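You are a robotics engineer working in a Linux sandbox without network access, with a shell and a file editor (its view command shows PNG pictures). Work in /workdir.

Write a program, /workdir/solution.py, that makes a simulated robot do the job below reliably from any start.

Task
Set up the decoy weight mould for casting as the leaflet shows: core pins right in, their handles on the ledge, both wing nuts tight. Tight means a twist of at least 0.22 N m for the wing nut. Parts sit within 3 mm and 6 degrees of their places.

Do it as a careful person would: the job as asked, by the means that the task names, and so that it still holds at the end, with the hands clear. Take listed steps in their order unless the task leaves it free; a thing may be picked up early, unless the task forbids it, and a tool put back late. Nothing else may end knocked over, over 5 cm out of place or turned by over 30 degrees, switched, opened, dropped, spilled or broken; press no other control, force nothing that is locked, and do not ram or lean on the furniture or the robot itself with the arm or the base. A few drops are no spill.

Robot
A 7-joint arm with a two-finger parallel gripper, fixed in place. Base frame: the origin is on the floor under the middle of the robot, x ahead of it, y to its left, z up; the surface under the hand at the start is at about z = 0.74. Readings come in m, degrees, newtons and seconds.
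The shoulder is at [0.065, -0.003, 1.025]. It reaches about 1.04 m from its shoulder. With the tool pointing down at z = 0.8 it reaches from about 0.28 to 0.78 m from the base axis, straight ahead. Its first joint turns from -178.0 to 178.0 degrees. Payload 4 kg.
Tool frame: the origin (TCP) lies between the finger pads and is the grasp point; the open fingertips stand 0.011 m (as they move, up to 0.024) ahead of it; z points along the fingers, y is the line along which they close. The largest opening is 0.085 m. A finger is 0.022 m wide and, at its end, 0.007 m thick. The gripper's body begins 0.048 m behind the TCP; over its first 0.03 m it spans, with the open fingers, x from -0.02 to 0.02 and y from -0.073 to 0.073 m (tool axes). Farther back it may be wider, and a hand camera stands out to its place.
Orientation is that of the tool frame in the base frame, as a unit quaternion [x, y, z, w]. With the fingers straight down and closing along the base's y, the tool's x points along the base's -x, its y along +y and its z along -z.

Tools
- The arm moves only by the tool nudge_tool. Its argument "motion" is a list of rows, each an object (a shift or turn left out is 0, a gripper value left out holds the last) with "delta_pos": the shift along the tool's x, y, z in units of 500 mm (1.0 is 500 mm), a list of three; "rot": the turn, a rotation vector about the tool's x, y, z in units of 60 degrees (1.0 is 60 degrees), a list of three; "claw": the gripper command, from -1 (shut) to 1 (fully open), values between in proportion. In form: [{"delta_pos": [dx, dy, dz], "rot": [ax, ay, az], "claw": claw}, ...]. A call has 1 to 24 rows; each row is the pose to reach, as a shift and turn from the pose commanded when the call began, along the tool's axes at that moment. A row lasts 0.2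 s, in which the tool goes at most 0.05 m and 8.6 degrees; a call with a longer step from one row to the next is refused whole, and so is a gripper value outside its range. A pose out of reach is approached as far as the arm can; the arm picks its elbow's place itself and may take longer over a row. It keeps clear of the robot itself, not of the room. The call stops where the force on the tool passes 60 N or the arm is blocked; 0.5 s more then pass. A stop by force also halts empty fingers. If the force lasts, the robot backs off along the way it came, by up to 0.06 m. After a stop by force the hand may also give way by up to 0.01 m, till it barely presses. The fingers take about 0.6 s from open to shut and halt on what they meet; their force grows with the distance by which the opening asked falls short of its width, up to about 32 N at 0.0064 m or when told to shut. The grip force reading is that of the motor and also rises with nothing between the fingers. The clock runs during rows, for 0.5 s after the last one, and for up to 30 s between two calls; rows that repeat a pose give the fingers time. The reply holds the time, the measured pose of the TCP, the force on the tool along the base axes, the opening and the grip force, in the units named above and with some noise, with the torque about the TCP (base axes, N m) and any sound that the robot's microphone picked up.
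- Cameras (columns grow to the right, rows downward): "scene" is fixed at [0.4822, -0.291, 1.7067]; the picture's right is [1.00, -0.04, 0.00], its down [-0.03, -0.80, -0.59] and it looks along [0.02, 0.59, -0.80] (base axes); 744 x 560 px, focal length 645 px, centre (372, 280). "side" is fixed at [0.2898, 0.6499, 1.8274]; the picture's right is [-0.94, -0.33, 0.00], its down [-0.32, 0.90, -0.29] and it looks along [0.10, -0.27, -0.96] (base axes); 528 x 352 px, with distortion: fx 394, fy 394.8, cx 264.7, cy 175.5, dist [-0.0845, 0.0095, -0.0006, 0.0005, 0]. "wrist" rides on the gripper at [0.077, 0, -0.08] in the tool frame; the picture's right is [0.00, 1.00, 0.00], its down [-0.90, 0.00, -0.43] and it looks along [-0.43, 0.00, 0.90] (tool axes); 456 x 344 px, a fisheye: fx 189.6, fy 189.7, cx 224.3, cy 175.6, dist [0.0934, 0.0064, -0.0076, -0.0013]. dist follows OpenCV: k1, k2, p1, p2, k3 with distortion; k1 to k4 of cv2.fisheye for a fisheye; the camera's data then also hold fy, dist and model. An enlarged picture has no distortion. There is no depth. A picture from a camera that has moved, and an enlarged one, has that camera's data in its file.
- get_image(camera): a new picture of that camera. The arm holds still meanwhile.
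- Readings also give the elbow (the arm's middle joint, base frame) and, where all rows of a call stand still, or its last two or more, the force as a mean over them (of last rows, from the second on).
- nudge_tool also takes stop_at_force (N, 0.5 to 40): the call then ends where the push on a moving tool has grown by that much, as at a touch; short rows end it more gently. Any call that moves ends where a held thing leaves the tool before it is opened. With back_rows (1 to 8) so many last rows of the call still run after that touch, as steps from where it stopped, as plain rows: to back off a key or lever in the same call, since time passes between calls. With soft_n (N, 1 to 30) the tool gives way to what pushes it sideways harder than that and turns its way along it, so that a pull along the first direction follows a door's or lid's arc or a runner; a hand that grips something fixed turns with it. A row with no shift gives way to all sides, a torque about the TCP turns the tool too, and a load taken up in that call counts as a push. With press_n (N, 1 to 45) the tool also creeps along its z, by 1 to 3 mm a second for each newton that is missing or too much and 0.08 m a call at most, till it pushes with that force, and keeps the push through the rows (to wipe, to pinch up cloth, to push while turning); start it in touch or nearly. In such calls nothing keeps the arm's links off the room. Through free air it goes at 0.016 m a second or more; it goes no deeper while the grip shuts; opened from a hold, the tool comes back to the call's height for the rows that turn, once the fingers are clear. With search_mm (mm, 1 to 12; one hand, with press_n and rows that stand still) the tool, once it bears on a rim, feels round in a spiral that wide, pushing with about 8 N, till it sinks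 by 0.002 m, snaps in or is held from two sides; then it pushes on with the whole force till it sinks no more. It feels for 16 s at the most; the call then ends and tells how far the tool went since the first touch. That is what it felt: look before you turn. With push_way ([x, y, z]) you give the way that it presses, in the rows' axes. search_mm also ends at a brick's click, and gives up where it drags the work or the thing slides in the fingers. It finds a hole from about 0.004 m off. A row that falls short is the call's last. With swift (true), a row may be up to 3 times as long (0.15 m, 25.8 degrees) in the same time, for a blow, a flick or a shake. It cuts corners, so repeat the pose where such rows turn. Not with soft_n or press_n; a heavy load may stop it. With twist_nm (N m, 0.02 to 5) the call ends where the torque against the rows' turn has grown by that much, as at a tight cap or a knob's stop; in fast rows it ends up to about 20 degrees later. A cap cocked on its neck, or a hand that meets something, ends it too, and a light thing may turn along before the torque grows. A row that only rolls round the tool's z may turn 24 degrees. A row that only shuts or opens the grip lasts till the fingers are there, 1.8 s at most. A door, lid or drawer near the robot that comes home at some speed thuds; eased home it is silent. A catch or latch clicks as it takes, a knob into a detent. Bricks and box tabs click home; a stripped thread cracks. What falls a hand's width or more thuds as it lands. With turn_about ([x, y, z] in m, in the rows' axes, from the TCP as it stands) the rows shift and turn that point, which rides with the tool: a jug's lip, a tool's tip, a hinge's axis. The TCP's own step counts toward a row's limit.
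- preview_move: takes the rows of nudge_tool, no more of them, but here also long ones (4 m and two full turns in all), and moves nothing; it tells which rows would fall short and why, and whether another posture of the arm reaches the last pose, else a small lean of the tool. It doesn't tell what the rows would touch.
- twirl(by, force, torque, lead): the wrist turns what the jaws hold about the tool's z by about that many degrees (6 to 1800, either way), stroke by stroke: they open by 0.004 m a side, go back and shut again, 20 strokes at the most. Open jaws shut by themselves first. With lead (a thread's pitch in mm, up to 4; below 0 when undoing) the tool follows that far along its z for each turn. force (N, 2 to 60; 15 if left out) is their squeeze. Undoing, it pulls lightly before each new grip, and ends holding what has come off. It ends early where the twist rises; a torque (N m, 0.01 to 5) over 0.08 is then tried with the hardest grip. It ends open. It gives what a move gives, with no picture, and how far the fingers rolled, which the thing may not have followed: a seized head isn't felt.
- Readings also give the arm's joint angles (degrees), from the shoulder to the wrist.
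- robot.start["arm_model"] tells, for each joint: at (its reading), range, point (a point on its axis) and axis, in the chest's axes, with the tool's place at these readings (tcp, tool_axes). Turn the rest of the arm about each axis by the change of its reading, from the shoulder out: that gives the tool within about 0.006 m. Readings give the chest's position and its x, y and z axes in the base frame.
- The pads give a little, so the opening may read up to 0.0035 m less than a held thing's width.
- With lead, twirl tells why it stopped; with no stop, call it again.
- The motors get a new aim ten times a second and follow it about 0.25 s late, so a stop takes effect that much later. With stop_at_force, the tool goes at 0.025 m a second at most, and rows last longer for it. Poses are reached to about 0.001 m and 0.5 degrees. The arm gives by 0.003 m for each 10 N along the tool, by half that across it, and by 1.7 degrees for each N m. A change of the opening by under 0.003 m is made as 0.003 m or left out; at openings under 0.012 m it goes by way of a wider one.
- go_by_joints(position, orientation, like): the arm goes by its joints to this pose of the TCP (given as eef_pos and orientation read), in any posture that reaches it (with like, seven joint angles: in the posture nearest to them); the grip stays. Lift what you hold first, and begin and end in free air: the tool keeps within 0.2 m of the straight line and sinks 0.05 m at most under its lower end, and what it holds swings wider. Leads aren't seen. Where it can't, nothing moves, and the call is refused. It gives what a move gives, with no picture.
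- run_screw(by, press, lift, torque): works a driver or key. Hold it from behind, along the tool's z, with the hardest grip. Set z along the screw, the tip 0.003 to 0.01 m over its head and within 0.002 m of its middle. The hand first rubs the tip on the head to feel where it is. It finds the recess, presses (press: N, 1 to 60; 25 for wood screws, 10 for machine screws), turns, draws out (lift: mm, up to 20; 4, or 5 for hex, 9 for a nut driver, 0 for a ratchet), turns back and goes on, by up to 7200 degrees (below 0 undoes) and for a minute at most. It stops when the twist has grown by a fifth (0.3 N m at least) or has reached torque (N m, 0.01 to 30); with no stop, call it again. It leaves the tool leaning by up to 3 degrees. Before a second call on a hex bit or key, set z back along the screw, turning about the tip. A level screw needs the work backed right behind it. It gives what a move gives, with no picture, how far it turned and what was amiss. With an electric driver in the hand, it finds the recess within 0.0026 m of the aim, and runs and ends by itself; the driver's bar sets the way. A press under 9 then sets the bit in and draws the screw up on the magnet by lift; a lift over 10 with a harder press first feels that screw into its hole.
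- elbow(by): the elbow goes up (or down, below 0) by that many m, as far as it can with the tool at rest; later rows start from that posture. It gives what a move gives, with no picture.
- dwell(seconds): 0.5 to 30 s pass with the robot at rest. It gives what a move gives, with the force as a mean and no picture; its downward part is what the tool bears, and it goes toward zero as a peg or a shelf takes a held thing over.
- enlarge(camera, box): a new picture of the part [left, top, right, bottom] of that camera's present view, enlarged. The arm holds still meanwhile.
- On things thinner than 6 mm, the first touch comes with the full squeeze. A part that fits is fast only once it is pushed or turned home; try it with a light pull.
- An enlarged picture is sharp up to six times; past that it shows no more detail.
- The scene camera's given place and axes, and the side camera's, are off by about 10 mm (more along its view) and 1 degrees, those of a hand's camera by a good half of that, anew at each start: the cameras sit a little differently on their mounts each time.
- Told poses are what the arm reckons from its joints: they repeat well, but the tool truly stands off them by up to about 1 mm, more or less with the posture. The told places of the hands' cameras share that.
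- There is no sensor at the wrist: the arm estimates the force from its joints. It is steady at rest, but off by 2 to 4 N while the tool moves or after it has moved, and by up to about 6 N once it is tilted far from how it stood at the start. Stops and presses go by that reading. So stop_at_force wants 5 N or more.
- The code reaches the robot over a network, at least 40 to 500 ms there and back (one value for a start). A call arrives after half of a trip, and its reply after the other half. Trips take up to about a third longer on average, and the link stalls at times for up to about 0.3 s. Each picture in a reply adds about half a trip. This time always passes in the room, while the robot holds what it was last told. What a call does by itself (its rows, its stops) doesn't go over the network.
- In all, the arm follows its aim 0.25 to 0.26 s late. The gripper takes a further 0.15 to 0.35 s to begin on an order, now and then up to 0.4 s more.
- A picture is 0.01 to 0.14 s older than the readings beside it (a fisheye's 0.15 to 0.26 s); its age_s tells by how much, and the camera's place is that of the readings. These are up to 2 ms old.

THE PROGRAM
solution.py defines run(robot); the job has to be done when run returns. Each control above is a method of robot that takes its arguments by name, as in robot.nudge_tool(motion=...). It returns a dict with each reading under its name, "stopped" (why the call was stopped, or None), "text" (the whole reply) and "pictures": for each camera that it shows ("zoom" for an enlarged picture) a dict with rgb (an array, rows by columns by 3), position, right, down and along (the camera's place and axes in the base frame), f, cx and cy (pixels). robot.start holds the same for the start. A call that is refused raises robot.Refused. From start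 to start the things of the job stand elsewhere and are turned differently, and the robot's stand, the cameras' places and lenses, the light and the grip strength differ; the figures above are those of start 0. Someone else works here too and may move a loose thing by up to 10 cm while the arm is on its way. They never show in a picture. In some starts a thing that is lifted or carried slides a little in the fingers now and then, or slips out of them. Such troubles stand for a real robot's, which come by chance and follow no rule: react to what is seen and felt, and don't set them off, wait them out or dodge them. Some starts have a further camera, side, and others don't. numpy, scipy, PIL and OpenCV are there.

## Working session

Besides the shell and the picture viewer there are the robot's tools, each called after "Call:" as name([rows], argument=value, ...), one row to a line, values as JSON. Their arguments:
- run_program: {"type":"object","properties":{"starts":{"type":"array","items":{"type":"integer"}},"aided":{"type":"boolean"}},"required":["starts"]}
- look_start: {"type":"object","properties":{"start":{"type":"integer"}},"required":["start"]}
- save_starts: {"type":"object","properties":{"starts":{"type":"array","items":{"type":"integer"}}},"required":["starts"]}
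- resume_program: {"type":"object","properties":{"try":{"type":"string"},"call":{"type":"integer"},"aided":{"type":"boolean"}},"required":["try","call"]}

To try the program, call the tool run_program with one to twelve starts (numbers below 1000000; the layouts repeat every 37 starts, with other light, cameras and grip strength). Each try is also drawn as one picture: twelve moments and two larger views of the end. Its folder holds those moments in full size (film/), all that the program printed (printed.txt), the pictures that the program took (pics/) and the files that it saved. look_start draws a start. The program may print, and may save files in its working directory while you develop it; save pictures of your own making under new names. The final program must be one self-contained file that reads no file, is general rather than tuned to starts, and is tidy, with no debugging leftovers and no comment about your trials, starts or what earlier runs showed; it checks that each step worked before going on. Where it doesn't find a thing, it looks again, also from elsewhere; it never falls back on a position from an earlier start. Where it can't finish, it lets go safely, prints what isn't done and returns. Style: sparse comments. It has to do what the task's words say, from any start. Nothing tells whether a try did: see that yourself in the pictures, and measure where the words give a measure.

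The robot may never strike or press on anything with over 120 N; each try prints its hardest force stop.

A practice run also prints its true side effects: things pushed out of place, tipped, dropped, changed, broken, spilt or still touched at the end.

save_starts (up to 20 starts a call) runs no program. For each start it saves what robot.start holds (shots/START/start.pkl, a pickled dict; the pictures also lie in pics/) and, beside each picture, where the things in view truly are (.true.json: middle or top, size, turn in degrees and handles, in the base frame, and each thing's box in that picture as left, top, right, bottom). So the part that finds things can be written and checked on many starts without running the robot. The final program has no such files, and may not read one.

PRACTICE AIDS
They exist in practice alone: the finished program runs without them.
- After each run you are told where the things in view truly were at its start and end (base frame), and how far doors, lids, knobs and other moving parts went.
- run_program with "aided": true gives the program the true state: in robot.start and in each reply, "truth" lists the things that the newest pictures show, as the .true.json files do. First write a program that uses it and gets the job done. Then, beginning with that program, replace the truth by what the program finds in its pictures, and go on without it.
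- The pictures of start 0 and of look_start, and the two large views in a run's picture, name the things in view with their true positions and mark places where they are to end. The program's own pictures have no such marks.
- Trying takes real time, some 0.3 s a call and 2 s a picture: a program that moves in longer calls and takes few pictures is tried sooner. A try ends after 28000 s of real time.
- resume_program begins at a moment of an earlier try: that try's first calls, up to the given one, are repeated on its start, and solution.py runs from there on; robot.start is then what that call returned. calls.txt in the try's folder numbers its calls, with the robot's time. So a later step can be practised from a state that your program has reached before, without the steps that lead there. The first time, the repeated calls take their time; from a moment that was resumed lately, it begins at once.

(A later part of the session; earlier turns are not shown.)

```bash
cd /workdir; ls; wc -l src/*.py; grep -E "patch|gather|TROUBLE|scan" runs/059_start443/say.txt | cut -c1-220 | head -80
```

```text
base0.py
build.py
dev
m1.png
m2.png
mont.py
pics
runs
shots
solution.py
src
start0
   120 src/a_head.py
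   147 src/b_view.py
   286 src/c_things.py
   193 src/d_spot.py
   165 src/e_arm.py
    77 src/f_room.py
   361 src/g_cell.py
   379 src/h_hand.py
   327 src/i_job.py
  2055 total
[c17 t36 r70] scan 7 [('pouring cup', 0, [0.85, 0.56], [0.4, 1.5, -0.3]), ('pouring cup', 2, [0.8, 0.55], [-9.2, 87.7, -3.5])]
[c19 t44 r85] scan 8 [('mould top', 0, [0.85, 0.8], [0.9, 0.5, -0.3]), ('wing nut', 0, [1.0, 0.68], [0.7, 1.7, -0.3])]
[c21 t49 r103] scan 9 [('brass collar', 0, [1.0, 0.81], [0.3, 1.1, -0.3]), ('brass collar', 0, [1.0, 0.65], [0.9, 1.0, -0.3]), ('wing nut', 0, [1.0, 0.64], [0.9, 0.8, -0.3])]
[c23 t54 r132] scan 10 [('core pin', 0, [1.0, 0.7], [1.4, 1.1, -0.3]), ('pouring cup', 0, [1.0, 0.76], [0.7, 0.5, -0.3]), ('pouring cup', 2, [0.68, 0.49], [-115.6, 84.9, -3.5]), ('wing nut', 0, [1.0, 0.66], [-0.1, 0.8, -
[c25 t62 r161] scan 11 [('core pin', 0, [1.0, 0.71], [1.7, 0.5, -0.3]), ('core pin', 0, [1.0, 0.68], [1.6, 0.8, -0.3])]
[c27 t69 r190] scan 12 [('pin block', 0, [1.0, 0.87], [0.6, 1.5, 0.2]), ('pouring cup', 0, [0.86, 0.75], [0.5, 0.8, -0.3]), ('guide pin', 0, [1.0, 0.53], [0.8, 0.7, -0.8])]
[c29 t76 r207] scan 13 [('pin block', 0, [0.96, 0.94], [-0.1, 0.9, 0.2]), ('pouring cup', 0, [0.99, 0.56], [0.7, 0.5, -0.3]), ('guide pin', 0, [0.87, 0.55], [0.5, 1.4, -0.3])]
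[c31 t82 r232] scan 14 [('core pin', 0, [1.0, 0.7], [0.4, 0.6, -0.3]), ('core pin', 0, [1.0, 0.67], [0.2, 0.0, -0.3]), ('pouring cup', 0, [1.0, 0.73], [1.0, -0.3, -0.3]), ('pouring cup', 0, [1.0, 0.58], [0.2, 0.9, -0.3])
[c35 t94 r244] scan 16 [('pin block', 0, [0.82, 0.82], [0.2, 1.0, 0.2]), ('guide pin', 0, [1.0, 0.56], [0.6, 0.1, -0.8])]
[c55 t128 r285] scan 23 [('guide pin', 0, [1.0, 0.76], [1.1, 1.0, -0.3])]
[c73 t167 r331] scan 28 [('core pin', 0, [1.0, 0.76], [1.0, 0.9, -0.3])]
[c89 t198 r362] scan 33 [('core pin', 0, [1.0, 0.54], [0.9, 0.7, -0.3])]
[c107 t229 r392] scan 38 [('core pin', 0, [1.0, 0.6], [1.1, 0.4, -0.3])]
[c124 t262 r425] scan 43 [('core pin', 0, [1.0, 0.64], [0.9, 0.6, -0.3]), ('pouring cup', 0, [0.99, 0.76], [0.4, 1.1, -0.3])]
[c151 t306 r475] scan 55 [('mould top', 0, [1.0, 0.85], [0.6, 0.7, -0.3])]
[c162 t332 r507] scan 57 [('mould top', 0, [1.0, 0.84], [-157.0, -21.0, -0.3]), ('wing nut', 0, [1.0, 0.68], [0.8, 1.2, -0.3])]
[c179 t368 r556] scan 62 [('brass collar', 0, [1.0, 0.61], [0.2, 0.9, -0.3]), ('brass collar', 0, [1.0, 0.58], [0.8, 0.8, -0.3])]
[c196 t403 r597] scan 67 [('brass collar', 0, [1.0, 0.6], [0.5, 1.1, -0.3])]
[c220 t438 r643] TROUBLE a brass collar has left its place
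[c222 t440 r651] scan 79 [('pouring cup', 2, [1.0, 0.72], [-24.3, 0.8, -3.5])]
[c224 t446 r658] scan 80 [('pouring cup', 2, [1.0, 0.8], [-23.8, 1.2, -3.5]), ('wing nut', 0, [1.0, 0.62], [0.4, 1.3, -0.3])]
[c226 t450 r665] scan 81 [('pouring cup', 2, [1.0, 0.8], [-24.1, 1.4, -3.5])]
[c228 t455 r671] scan 82 [('pin block', 0, [1.0, 0.93], [0.5, 1.6, 0.2]), ('pouring cup', 2, [1.0, 0.85], [-25.0, 1.5, -3.5])]
[c230 t461 r678] scan 83 [('pouring cup', 0, [1.0, 0.7], [0.9, 0.7, -0.3]), ('wing nut', 0, [1.0, 0.7], [0.2, 0.9, -0.3])]
[c232 t465 r684] scan 84 [('pouring cup', 2, [1.0, 0.72], [-24.7, 0.3, -3.5])]
[c235 t473 r691] scan 85 [('wing nut', 0, [1.0, 0.73], [0.8, 1.4, -0.3])]
[c237 t477 r696] scan 86 [('wing nut', 0, [1.0, 0.59], [0.9, 0.8, -0.3])]
[c239 t484 r704] scan 87 [('pin block', 0, [0.94, 0.95], [-0.1, 0.9, 0.2]), ('pouring cup', 0, [0.98, 0.61], [0.7, 0.6, -0.3])]
[c241 t489 r712] scan 88 [('pouring cup', 0, [1.0, 0.77], [1.2, 0.0, -0.3]), ('pouring cup', 0, [1.0, 0.56], [0.4, 1.1, -0.3])]
[c243 t498 r718] scan 89 []
[c245 t503 r725] scan 90 [('pin block', 0, [0.66, 0.69], [226.2, 418.1, 0.2])]
[c245 t503 r725] patch 90 brass collar 228 [0.4859,0.8627,0.7477]
[c247 t508 r729] scan 91 []
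[c247 t508 r729] patch 91 brass collar 197 [0.4836,0.8634,0.7477]
[c247 t508 r729] gather brass collar width 0.009625 z 6.55e-15 lean 52 slack 0.02
[c260 t542 r787] scan 92 [('pouring cup', 2, [1.0, 0.8], [-24.7, 1.2, -3.5])]
[c260 t542 r787] patch 92 brass collar 227 [0.4477,0.5107,0.7477]
[c262 t546 r793] scan 93 []
[c262 t546 r793] patch 93 brass collar 196 [0.4481,0.5101,0.7477]
[c262 t546 r793] gather brass collar width 0.01306 z 6.439e-15 lean 0 slack 0.02
[c273 t572 r835] scan 94 [('pouring cup', 2, [1.0, 0.78], [-24.9, 1.3, -3.5])]
[c273 t572 r836] patch 94 brass collar 217 [0.4513,0.5121,0.7477]
[c275 t577 r841] scan 95 []
[c275 t577 r841] patch 95 brass collar 191 [0.4509,0.5108,0.7477]
[c275 t577 r841] gather brass collar width 0.009962 z 6.217e-15 lean 0 slack 0.02
[c286 t602 r880] scan 96 [('pin block', 0, [0.95, 0.95], [0.8, 1.3, 0.2]), ('pouring cup', 2, [1.0, 0.77], [-24.9, 1.6, -3.5])]
[c286 t602 r880] patch 96 brass collar 211 [0.4467,0.5046,0.7477]
[c288 t606 r886] scan 97 []
[c288 t606 r886] patch 97 brass collar 194 [0.4467,0.5032,0.7477]
[c288 t606 r886] gather brass collar width 0.01021 z 6.328e-15 lean 0 slack 0.02
[c297 t628 r920] TROUBLE a brass collar was not found
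[c299 t630 r924] scan 98 [('pouring cup', 2, [1.0, 0.82], [-24.9, 0.8, -3.5])]
[c299 t630 r924] patch 98 brass collar 221 [0.4515,0.5132,0.7477]
[c301 t634 r929] scan 99 []
[c301 t634 r929] patch 99 brass collar 203 [0.451,0.5124,0.7477]
[c301 t634 r929] gather brass collar width 0.01026 z 6.772e-15 lean 0 slack 0.02
[c312 t657 r963] scan 100 [('pouring cup', 2, [1.0, 0.74], [-24.7, 1.5, -3.5])]
[c312 t657 r963] patch 100 brass collar 207 [0.4422,0.5013,0.7477]
[c314 t661 r968] scan 101 []
[c314 t661 r968] patch 101 brass collar 186 [0.4416,0.5006,0.7477]
[c314 t661 r968] gather brass collar width 0.009993 z 5.995e-15 lean 0 slack 0.02
[c325 t686 r1004] scan 102 [('pouring cup', 2, [1.0, 0.79], [-24.6, 1.4, -3.5])]
[c325 t686 r1004] patch 102 brass collar 212 [0.4469,0.5048,0.7477]
[c327 t689 r1010] scan 103 []
[c327 t689 r1010] patch 103 brass collar 196 [0.4464,0.5041,0.7477]
[c327 t689 r1010] gather brass collar width 0.009548 z 6.439e-15 lean 0 slack 0.02
[c338 t714 r1040] scan 104 [('pouring cup', 2, [1.0, 0.76], [-24.9, 1.2, -3.5])]
[c338 t714 r1040] patch 104 brass collar 221 [0.4496,0.5092,0.7477]
[c340 t718 r1046] scan 105 []
[c340 t718 r1046] patch 105 brass collar 198 [0.449,0.5086,0.7477]
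[c340 t718 r1046] gather brass collar width 0.00947 z 6.439e-15 lean 0 slack 0.02
[c349 t740 r1076] TROUBLE a brass collar was not found
[c351 t742 r1082] scan 106 [('pouring cup', 2, [1.0, 0.79], [-24.9, 1.3, -3.5])]
[c351 t742 r1082] patch 106 brass collar 216 [0.463,0.5225,0.7477]
[c353 t746 r1086] scan 107 []
[c353 t746 r1086] patch 107 brass collar 194 [0.4622,0.522,0.7477]
[c353 t746 r1086] gather brass collar width 0.01115 z 0.004 lean 0 slack 0.02
[c364 t769 r1121] scan 108 [('pouring cup', 2, [1.0, 0.78], [-24.8, 1.5, -3.5])]
[c364 t769 r1121] patch 108 brass collar 214 [0.4493,0.5091,0.7477]
[c366 t773 r1126] scan 109 []
```

```bash
cd /workdir; cat src/a_head.py src/g_cell.py
```

```text
"""Sets up the decoy weight mould: guide pins, core pins, top, collars, wing nuts, pouring cups."""
import itertools
from collections import namedtuple
from contextlib import suppress

import cv2
import numpy as np
from scipy.optimize import least_squares
from scipy.spatial.transform import Rotation

EX, EY, EZ = np.eye(3)
PAIR = np.array([-1.0, 1.0])
DEG = np.pi / 180

# Robot, in m. Hand measures are in the tool frame.
SHOULDER, BODY = np.array([0.06, 0.0, 1.025]), (-0.08, 0.0)
UPPER_ARM, FOREARM, HAND = 0.4208, 0.3143, 0.3095
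REACH, STRAIN = 0.730, 0.742
OPEN = 0.085
CAM_AT = np.array([0.077, 0.0, -0.08])
CAM_AXES = Rotation.from_matrix([[0, -0.9027, -0.4304], [1, 0, 0], [0, -0.4304, 0.9027]]).as_matrix()
BENCH = 0.74

# Mould, from the middle of the lower half's face: x along it, y away from the ledge.
FACE = 0.026
PIN_HOLES = np.array([[-0.070, 0.014, 0], [0.070, -0.014, 0]])
STUDS = np.array([[-0.092, 0, 0], [0.092, 0, 0]])
STUD_TOP = 0.038
CAVITIES = np.outer([-0.048, -0.016, 0.016, 0.048], EX)
TOP_THICK = 0.022
PITCH = 0.00125

# The twist of a tight nut, 0.22 N m, plus the noise of a reading.
FIRM = 0.22 + 0.1

# Scores of a match by colours and edges, out of 2.
DOUBTFUL, CERTAIN, LENIENCE = 1.15, 1.35, 0.12


class Trouble(Exception):
    pass


def wrap(angle, period=2 * np.pi):
    return (angle + period / 2) % period - period / 2


def unit(v):
    return v / max(np.linalg.norm(v), 1e-12)


def turn(vector):
    return Rotation.from_rotvec(vector).as_matrix()


def rotvec(R):
    return Rotation.from_matrix(R).as_rotvec()


def heading(angle):
    return np.array([np.cos(angle), np.sin(angle), 0.0])


def bearing(v):
    return np.arctan2(v[1], v[0])


def apart(a, b):
    return np.hypot(a[0] - b[0], a[1] - b[1])


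def lattice(xs, ys, zs):
    return np.array(list(itertools.product(xs, ys, zs)), float)


def swing(a, b):
    """The smallest rotation vector that takes direction a to direction b."""
    axis = np.cross(a, b)
    return unit(axis) * np.arctan2(np.linalg.norm(axis), np.dot(a, b))


class Pose:
    def __init__(self, p, R=None):
        self.p = np.array(p, float)
        self.R = np.eye(3) if R is None else R

    def __call__(self, points):
        return np.asarray(points) @ self.R.T + self.p

    def __mul__(self, other):
        return Pose(self(other.p), self.R @ other.R)

    def inv(self):
        return Pose(-self.p @ self.R, self.R.T)

    def local(self, points):
        return (np.asarray(points) - self.p) @ self.R

    def shifted(self, by):
        return Pose(self.p + by, self.R)

    def nudged(self, x):
        return Pose(self.p + x[:3], turn(x[3:6]) @ self.R)


def between(a, b, share):
    return a.nudged(np.r_[b.p - a.p, rotvec(b.R @ a.R.T)] * share)


def angle_between(a, b):
    return np.linalg.norm(rotvec(b.R @ a.R.T))


def flat(p, yaw=0.0):
    return Pose(p, turn(yaw * EZ))


def downward(yaw, lean=(0, 0, 0)):
    """Tool axes with the fingers down and the camera's side towards yaw, then leant."""
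    return turn(np.array(lean, float)) @ turn(yaw * EZ) @ np.diag([1.0, -1.0, -1.0])
class Cell:
    """The arm, and what it has seen of the bench."""

    def __init__(self, robot):
        self.arm = Arm(robot)
        self.bench = BENCH
        self.base = self.leaflet = self.grey = None
        self.things = []
        self.held, self.inside, self.squeezed = None, None, 0.0
        self.lost = self.before = None
        self.setbacks = 0
        self.spots = np.zeros((0, 3))
        self.most_strain, self.dice = STRAIN, np.random.default_rng(0)

    def solids(self, but=None):
        return [solid for thing in self.things if thing not in (but, self.held) for solid in thing.shape()]

    def balls(self, *widths):
        """Spheres that fill the hand and what it holds."""
        balls = [hand_balls(width) for width in widths]
        if self.held is not None:
            balls += [solid.at(self.inside).balls() for solid in self.held.solids]
        return np.vstack(balls)

    def level(self, point, but=None):
        """The height of what lies under a point."""
        line = np.array([*point[:2], self.bench]) + np.arange(0, 0.05, 0.0005)[:, None] * EZ
        solids = [s for t in self.things if t is not but and isinstance(t, (Base, Block, Top)) for s in t.shape()]
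        return max([self.bench] + [z for solid in solids for z in line[solid.distance(line) < 0, 2]])

    def at_mould(self, points):
        """Which of the points are over the mould or close beside it."""
        return self.base.solids[0].distance(self.base.pose.local(points) * [1, 1, 0] - 0.02 * EZ) < 0.02

    def risky(self, poses):
        """Which of the poses are over the mould or near the bench's front edge."""
        places = np.array([pose.p for pose in poses])
        return self.at_mould(places) | (self.base.pose.local(places)[:, 1] < -0.23)

    def way(self, goal, width):
        """Rows to the pose by a free way. What is held goes slowly and low, and little of the way over the mould."""
        arm, solids = self.arm, self.solids()
        balls = self.balls(arm.width, arm.width if width is None else width)
        floor, margin, step = (0.017, 0.012, 0.01) if self.held else (0.045, 0.018, 0.04)
        joint = arm.reply['joint angles'][6] * DEG
        roll = joint + wrap(attitude(arm.pose)[1] - joint)
        ends, options = [arm.pose, goal], []
        tight = clearance(ends, balls, solids) - 0.001
        for bow in (0, 0.05, -0.05, 0.1, 0.18, 0.28):
            poses = route(arm.pose, goal, roll, bow)
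            above = clearance(poses, balls, [], self.bench + floor)
            poses = [pose.shifted(-z * EZ) for pose, z in zip(poses, above if self.held else np.minimum(above, 0))]
            wanted = [min(margin, *(t + 0.5 * apart(pose.p, end.p) for t, end in zip(tight, ends))) for pose in poses]
            rise = lifted(poses, balls, solids, np.array(wanted), [end.p[2] for end in ends])
            cost = np.sum(0.003 + rise + (0.05 * self.risky(poses) if self.held else 0))
            options.append((cost, [within_reach(pose.shifted(z * EZ)) for pose, z in zip(poses, rise)]))
            if not self.held and rise.max() < 0.05:
                break
        poses = min(options, key=lambda option: option[0])[1]
        dbg('travel gap', np.round([o[0] for o in options], 2), 'top', max(p.p[2] for p in poses) - self.bench)  #DBG
        legs = [[arm.pose, poses[0]], poses, [poses[-1], goal]]
        return [pose for leg, size in zip(legs, (0.6, 1, 0.6)) if leg is poses or gap_between(*leg) > 0.002
                for pose in spaced(leg, size * step)[1:] + leg[-1:]] + [goal]

    def travel(self, goal, width=None):
        """Goes to the pose. The hand tips to or from a level pose on the spot, or the elbow would swing out."""
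        for pose in filter(is_level, (self.arm.pose, goal)):
            self.move(within_reach(Pose(pose.p + 0.02 * EZ, turn(-attitude(pose)[0]) @ pose.R)))
        self.move(goal, width)

    def move(self, goal, width=None):
        arm = self.arm
        arm.mend_posture()
        for _ in range(2):
            poses = self.way(goal, width)
            if width is not None:
                arm.set_claw(width)
            arm.rows(poses)
            self.keep()
            if arm.is_at(goal):
                return
            if arm.stopped or arm.force[2] > 8:
                break
            arm.plain_posture()
        arm.raise_elbow()
        arm.rise(0.03, loaded=True)
        raise Trouble('the arm was stopped on its way')

    def keep(self):
        """Raises if what was held has left the fingers, or has turned in them."""
        arm, thing = self.arm, self.held
        if thing is None or arm.width > max(self.squeezed - 0.005, 0.002):
            return
        arm.rows([arm.pose] * 3)
        self.squeezed = arm.width
        if arm.width < 0.002:
            self.held, self.lost = None, (getattr(thing, 'kind', type(thing)), arm.pose.p)
            self.forget(thing)
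            arm.rise(0.04, rest=5)
            raise Trouble(f'a {thing.name} slipped out of the fingers')
        if not thing.caught(arm.width):
            raise Trouble(f'a {thing.name} turned in the fingers')

    def forget(self, thing):
        self.things = [other for other in self.things if other is not thing]

    def viewpoint(self, point, distance, roll=0.0):
        """A free tool pose whose camera sees the point from about straight above, or None."""
        out, solids, balls = bearing(point - SHOULDER), self.solids(), self.balls(OPEN)
        sight = CAM_AT + distance * np.array([-np.sin(12 * DEG), 0, np.cos(12 * DEG)])
        options = itertools.product((0, 6, 12, 18, 24, 32, 40, 50, 60, -10, -20), (0, 30, -30, 60, -60, 90, -90))
        for lean, extra in sorted(options, key=lambda o: abs(o[0]) + abs(o[1]) / 2):
            R = downward(out + roll + extra * DEG, lean * DEG * np.cross(heading(out), EZ))
            pose = Pose(point - R @ sight, R)
            if (reachable(pose, REACH - 0.005) and abs(attitude(pose)[1]) < 160 * DEG
                    and clearance([pose], balls, solids, self.bench + 0.025)[0] > 0.015):
                return pose
        return None

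    def view(self, point, distance, half, roll=0.0):
        for extra in (0, 0.03, 0.07):
            pose = self.viewpoint(point, distance + extra, roll)
            if pose is not None:
                self.travel(pose, OPEN)
                return self.arm.look(point, half)
        return None

    def glimpses(self):
        """Wide views in which to seek the mould: by the fixed camera, then by the hand's from high up."""
        arm = self.arm
        height, width = arm.robot.start['pictures']['scene']['rgb'].shape[:2]
        yield View(arm.picture('scene', [0, 0, width, height]))
        for angle in (20, -15, 55, -50, 0):
            out = heading(angle * DEG)
            self.travel(Pose(SHOULDER + 0.45 * out + 0.05 * EZ, downward(bearing(out), 20 * DEG * np.cross(out, EZ))))
            yield arm.look(SHOULDER * [1, 1, 0] + 0.62 * out + BENCH * EZ, 0.4)

    def find_mould(self):
        self.arm.plain_posture()
        for view in self.glimpses():
            score, pose = spot_base(view, [0.3, 0, BENCH + FACE], 0.75, 0.005, np.arange(0, 360, 7.5) * DEG)
            dbg('base', score, pose.p)  #DBG
            if score < 0.3:
                continue
            base = self.base = Base(pose)
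            base.pose, _ = fit_pose([view], base.outline, pose, [0.005, 0.005, 0, 0, 0, 0.08], (4, 3, 2, 2))
            score, foot = spot_leaflet(view, base.pose)
            foot = base.pose.inv() * foot if score > 0.2 else flat([0, 0.14, -FACE])
            self.leaflet = Leaflet(base.pose * foot)
            self.things = [base, self.leaflet]
            base.done = self.leaflet.done = True
            with suppress(Trouble):
                if self.calibrate(foot):
                    return self.find_leaflet()
        raise Trouble('the mould was not found')

    def calibrate(self, foot):
        """Finds the mould's pose and the hand camera's error from views of the mould and of the finger pads."""
        arm, base, guess, views, found = self.arm, self.base, self.base.pose, [], []
        sigma = np.array([0.005] * 3 + [0.01] * 3 + [0.05, 0.05, 0.002, 0.001, 0.001, 0.1])
        marks = base.outline(EZ)[::8, :3]

        def misfit(x):
            for v in views:
                v.correct(x[:6])
            points = guess.nudged(x[6:])(marks)
            return np.concatenate([x / sigma] + [(v.px(points) - uv).ravel() for v, uv in zip(views, found)])

        def adopt(x):
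            arm.fix, base.pose = x[:6], guess.nudged(x[6:])
            self.leaflet.pose, self.bench = base.pose * foot, base.pose.p[2] - FACE

        for distance, roll in ((0.25, 0), (0.19, -80), (0.19, 80), (0.17, 0)):
            view = self.view(base.pose.p, distance, 0.125 if views else 0.16, roll * DEG)
            if view is None:
                continue
            yaws = bearing(base.pose.R[:, 0]) + np.arange(-9, 10, 1.5) * DEG
            start = base.pose if views else spot_base(view, base.pose.p, 0.22, 0.002, yaws)[1]
            fits = [snap(view, base.outline, start.shifted(rise * EZ), [0.004, 0.004, 0.006, 0.01, 0.01, 0.02], 0.014)
                    for rise in (0, -0.007, 0.007)]
            pose, share = max(fits, key=lambda fit: fit[1])
            dbg('base view', [round(f[1], 2) for f in fits], pose.p)  #DBG
            if share > 0.5:
                views.append(view)
                found.append(view.px(pose(marks)))
                x = least_squares(misfit, np.zeros(12), x_scale=sigma).x
                adopt(x)
            elif not views:
                return False
        if len(views) < 3:
            return False
        face = base.pose(frame(0.1, 0.021, 0, 0.01)[:, :3])
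        self.grey = np.median(views[-1].sample(tones(views[-1]), views[-1].px(face)), 0)
        self.travel(self.viewpoint(base.pose([0, -0.1, 0]), 0.2) or arm.pose, 0.026)
        arm.grip(0.026)
        hand = arm.look(arm.pose([0.011, 0, 0.003]), 0.03)
        pads = placed(pads_outline(arm.width), hand.tool)
        shapes = [base.outline(base.pose.local(v.cam.p)) for v in views]

        def outlines(x):
            for v in views + [hand]:
                v.correct(x[:6])
            return [placed(s, guess.nudged(x[6:])) for s in shapes] + [pads]

        best = 0.5, x
        for rise in (0, -0.0015, 0.0015, -0.003, 0.003):
            start = x + np.r_[-rise * CAM_AXES[2], 0, 0, 0, 0, 0, rise, 0, 0, 0]
            y, _ = fit_edges(views + [hand], outlines, sigma, (6, 4, 3, 2, 2), start)
            offset, strength = hand.seek(*traced(hand, pads), 3)
            best = max(best, (np.mean((np.abs(offset) < 1.5) & (strength > 3)), y), key=lambda pair: pair[0])
            dbg('fix', best[0], np.round(y * 1e3, 1))  #DBG
            if best[0] > 0.8:
                break
        adopt(best[1])
        return True

    def find_leaflet(self):
        view = self.view(self.leaflet.pose([0, -0.02, 0.04]), 0.3, 0.3)
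        if view is not None:
            score, foot = spot_leaflet(view, self.base.pose)
            dbg('leaflet', view.n, score, foot.p, bearing(foot.R[:, 0]) / DEG, 'was', self.leaflet.pose.local(foot.p))  #DBG
            dbg_mark(view, placed(frame(0.21, 0.1485, 0, 0.01), foot * Pose(Leaflet.slant / 2, turn(60 * DEG * EX))))  #DBG
            if score > 0.3:
                self.leaflet.pose = foot

    def stations(self):
        """Points of the bench over which to look, in the order of a round that begins near the mould."""
        mould, order = self.base.pose, [self.arm.pose.p]
        points = mould([[x, y, -FACE] for y in (-0.16, 0.06, 0.28, -0.38) for x in np.arange(-2, 3) * 0.22])
        sheet = self.leaflet.pose.local(points)
        points = [p for p, q in zip(points, sheet) if 0.27 < apart(p, SHOULDER) < 1.05
                  and (q[1] < 0.02 or abs(q[0]) > Leaflet.half)]
        while points:
            points.sort(key=lambda p: apart(p, order[-1]) + 2 * max(apart(p, mould.p), 0.3)
                        + (abs(mould.local(p)[1] + 0.05) > 0.2))
            order.append(points.pop(0))
        return order[1:]

    def loose(self, kind):
        return [thing for thing in self.things if isinstance(thing, kind) and not thing.done]

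    def missing(self, kind):
        return kind.count - sum(isinstance(thing, kind) and thing.done for thing in self.things)

    def scan(self, view, middle, half):
        """Brings the list of loose things up to date from a view; gives those that it shows."""
        maps, eye, fresh = colours(view, self.grey), view.cam.p, []
        cover = fingers(view.tool, self.arm.width) + [s for thing in self.things if thing.done for s in thing.shape()]
        ground = np.maximum(maps['wood'], view.covered(cover, 0.002))
        maps['grey'][view.covered(self.base.trim(), 0.003)] = 0
        for kind in KINDS:
            found = []
            for index in range(len(kind.rests) if self.missing(kind) else 0):
                for thing in spot(view, maps, kind, index, self.bench, middle, 1.4 * half):
                    around = view.px(arc(thing.middle(), 1.3 * kind.size + 0.012, 24)[:, :3])
                    around = around[view.inside(around)]
                    if (len(around) >= 8 and view.sample(ground, around).mean() > 0.45
                            and not hidden(thing.middle(), eye, cover, 0.004)):
                        self.settle(thing, eye)
                        rate(thing, view, maps)
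                        found.append(thing)
            for old in self.loose(kind):
                open_to_view = view.inside(view.px(old.middle()), 45) and not hidden(old.middle(), eye, cover, 0.004)
                if open_to_view or min(solid.distance(old.middle()) for solid in cover) < 0.002:
                    old.score = 0
            for thing in sorted(found, key=lambda t: -t.score - 2 * LENIENCE * (t.score > CERTAIN and not t.rest)):
                twins = [t for t in self.loose(kind) if apart(t.middle(), thing.middle()) < max(0.018, 1.5 * kind.size)]
                if thing.score < DOUBTFUL or set(twins) & set(fresh) or hidden(thing.middle(), eye, cover, 0.002):
                    continue
                if kind is not Block and (thing.score > CERTAIN or not self.enough(kind)):
                    cover += thing.shape()
                if all(twin.score < thing.score for twin in twins):
                    self.things = [t for t in self.things if t not in twins] + [thing]
                    fresh.append(thing)
            least = np.inf if not self.missing(kind) else CERTAIN if self.enough(kind) else 0
            self.things = [t for t in self.things if t not in self.loose(kind) or t.score > least]
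        self.note_spots(view, maps['wood'], middle)
        dbg('scan', view.n, [(t.name, t.rest, np.round(t.parts, 2).tolist(), _err(self, t)) for t in fresh])  #DBG
        return [thing for thing in fresh if thing in self.things]

    def note_spots(self, view, wood, middle):
        """Keeps the points within easy reach where the view shows bare bench all round."""
        grid = np.array([[*(np.round(middle[:2] / 0.03) + ij) * 0.03, self.bench]
                         for ij in itertools.product(range(-5, 6), repeat=2)])
        uv = view.px(grid[:, None] + circles((0.012, 0), (0.03, 0), (0.05, 0), n=12)[:, :3])
        bare = (view.sample(wood, uv) * view.inside(uv)).mean(1) > 0.93
        handy = [p for p in grid[bare] if 0.36 < apart(p, SHOULDER) < 0.7]
        self.spots = np.unique(np.vstack([self.spots] + handy), axis=0)

    def settle(self, thing, eye):
        """Slides a thing along its line of sight onto what it lies on."""
        if isinstance(thing, (Top, Block)):
            return
        rise = self.level(thing.middle()) - self.bench
        if rise and not thing.rest and isinstance(thing, (Pin, Cup)):
            rise -= 0.009
        sight = eye - thing.pose(thing.height * EZ)
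        thing.pose = thing.pose.shifted(sight * rise / sight[2])

    def enough(self, kind):
        return sum(thing.score > CERTAIN for thing in self.loose(kind)) >= self.missing(kind)

    def survey(self):
        """Looks over the bench till all things are known."""
        for point in self.stations():
            if all(map(self.enough, KINDS)):
                return
            view = self.view(point, 0.3, 0.15)
            if view is not None:
                self.scan(view, point, 0.15)

    def overview(self):
        return self.view(self.base.pose([0, -0.01, 0]), 0.25, 0.15)

    def shiny(self, view, wood):
        """The pixels of the mould's plate and ledge that are too bright for their dark paint."""
        plate, bar, ledge, *studs = self.base.shape()
        others = [solid for thing in self.things if thing.done and thing is not self.base for solid in thing.shape()]
        dark = view.covered([plate, ledge], 0.004) & ~view.covered([bar, *studs, *self.base.trim(), *others], 0.002)
        light = tones(view)[..., 0]
        if min(dark.sum(), wood.sum()) < 500:
            return False
        return dark & (light > max(np.median(light[dark]) + 0.3, np.median(light[wood]) - 0.15))

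    def patch(self, kind, view, near, reach, before=None):
        """Points of the largest patch within reach of a point that looks like the kind but is no known thing, or None.

        On the mould, steel shows only as a shine on the dark plate, or as a change from a view before.
        """
        maps, steel = colours(view, self.grey), kind.colour == 'steel'
        ground = [thing for thing in self.things if thing.done and thing is not self.leaflet]
        mould = view.covered([solid for thing in ground for solid in thing.shape()], 0.003)
        mask = maps[kind.colour] > 0.5
        if steel:
            new = before is not None and changed(view, before, self.base.pose.p[2])
            mask = np.where(mould, mask & self.shiny(view, maps['wood'] > 0.5) | new, mask)
        unsure = [t for t in self.loose(kind) if t.score <= CERTAIN and self.at_mould(t.middle())]
        known = [self.leaflet] + [t for t in self.loose(Thing) if t not in unsure and (steel or type(t) is not Block)]
        known += [t for t in ground if not steel and (t.colour == kind.colour or isinstance(t, Cup))]
        mask &= ~view.covered([s for thing in known for s in thing.shape()] + fingers(view.tool, self.arm.width), 0.002)
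        scale = view.f / np.linalg.norm(view.cam.p - near)
        mask = mask.astype(np.uint8)
        for step, size in ((cv2.MORPH_OPEN, 0.001), (cv2.MORPH_CLOSE, 0.005), (cv2.MORPH_OPEN, 0.003)):
            disc = cv2.getStructuringElement(cv2.MORPH_ELLIPSE, (int(size * scale) | 1,) * 2)
            mask = cv2.morphologyEx(mask, step, disc)
        count, labels, stats, centres = cv2.connectedComponentsWithStats(mask)
        bench = np.maximum(maps['wood'], mould | view.covered(self.solids(), 0.003))
        for i in sorted(range(1, count), key=lambda i: -stats[i, cv2.CC_STAT_AREA]):
            level = self.bench
            for _ in range(2):
                level = self.level(view.hit(centres[i], level + 0.008))
            points = view.hit(np.argwhere(labels == i)[::5, ::-1], level + 0.008)
            middle = points.mean(0)
            area = stats[i, cv2.CC_STAT_AREA] * (view.cam.local(middle)[2] / view.f) ** 2
            around = view.sample(bench, view.px(arc(middle, 1.3 * kind.size + 0.02, 24)[:, :3]))
            if (kind.area / 2.5 < area < kind.area * 2.5 and apart(middle, near) < reach and around.mean() > 0.7
                    and view.inside(centres[i], 0.012 * scale)):
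                dbg('patch', view.n, kind.name, round(area * 1e6), middle)  #DBG
                dbg_mark(view, points)  #DBG
                return points
        return None
```

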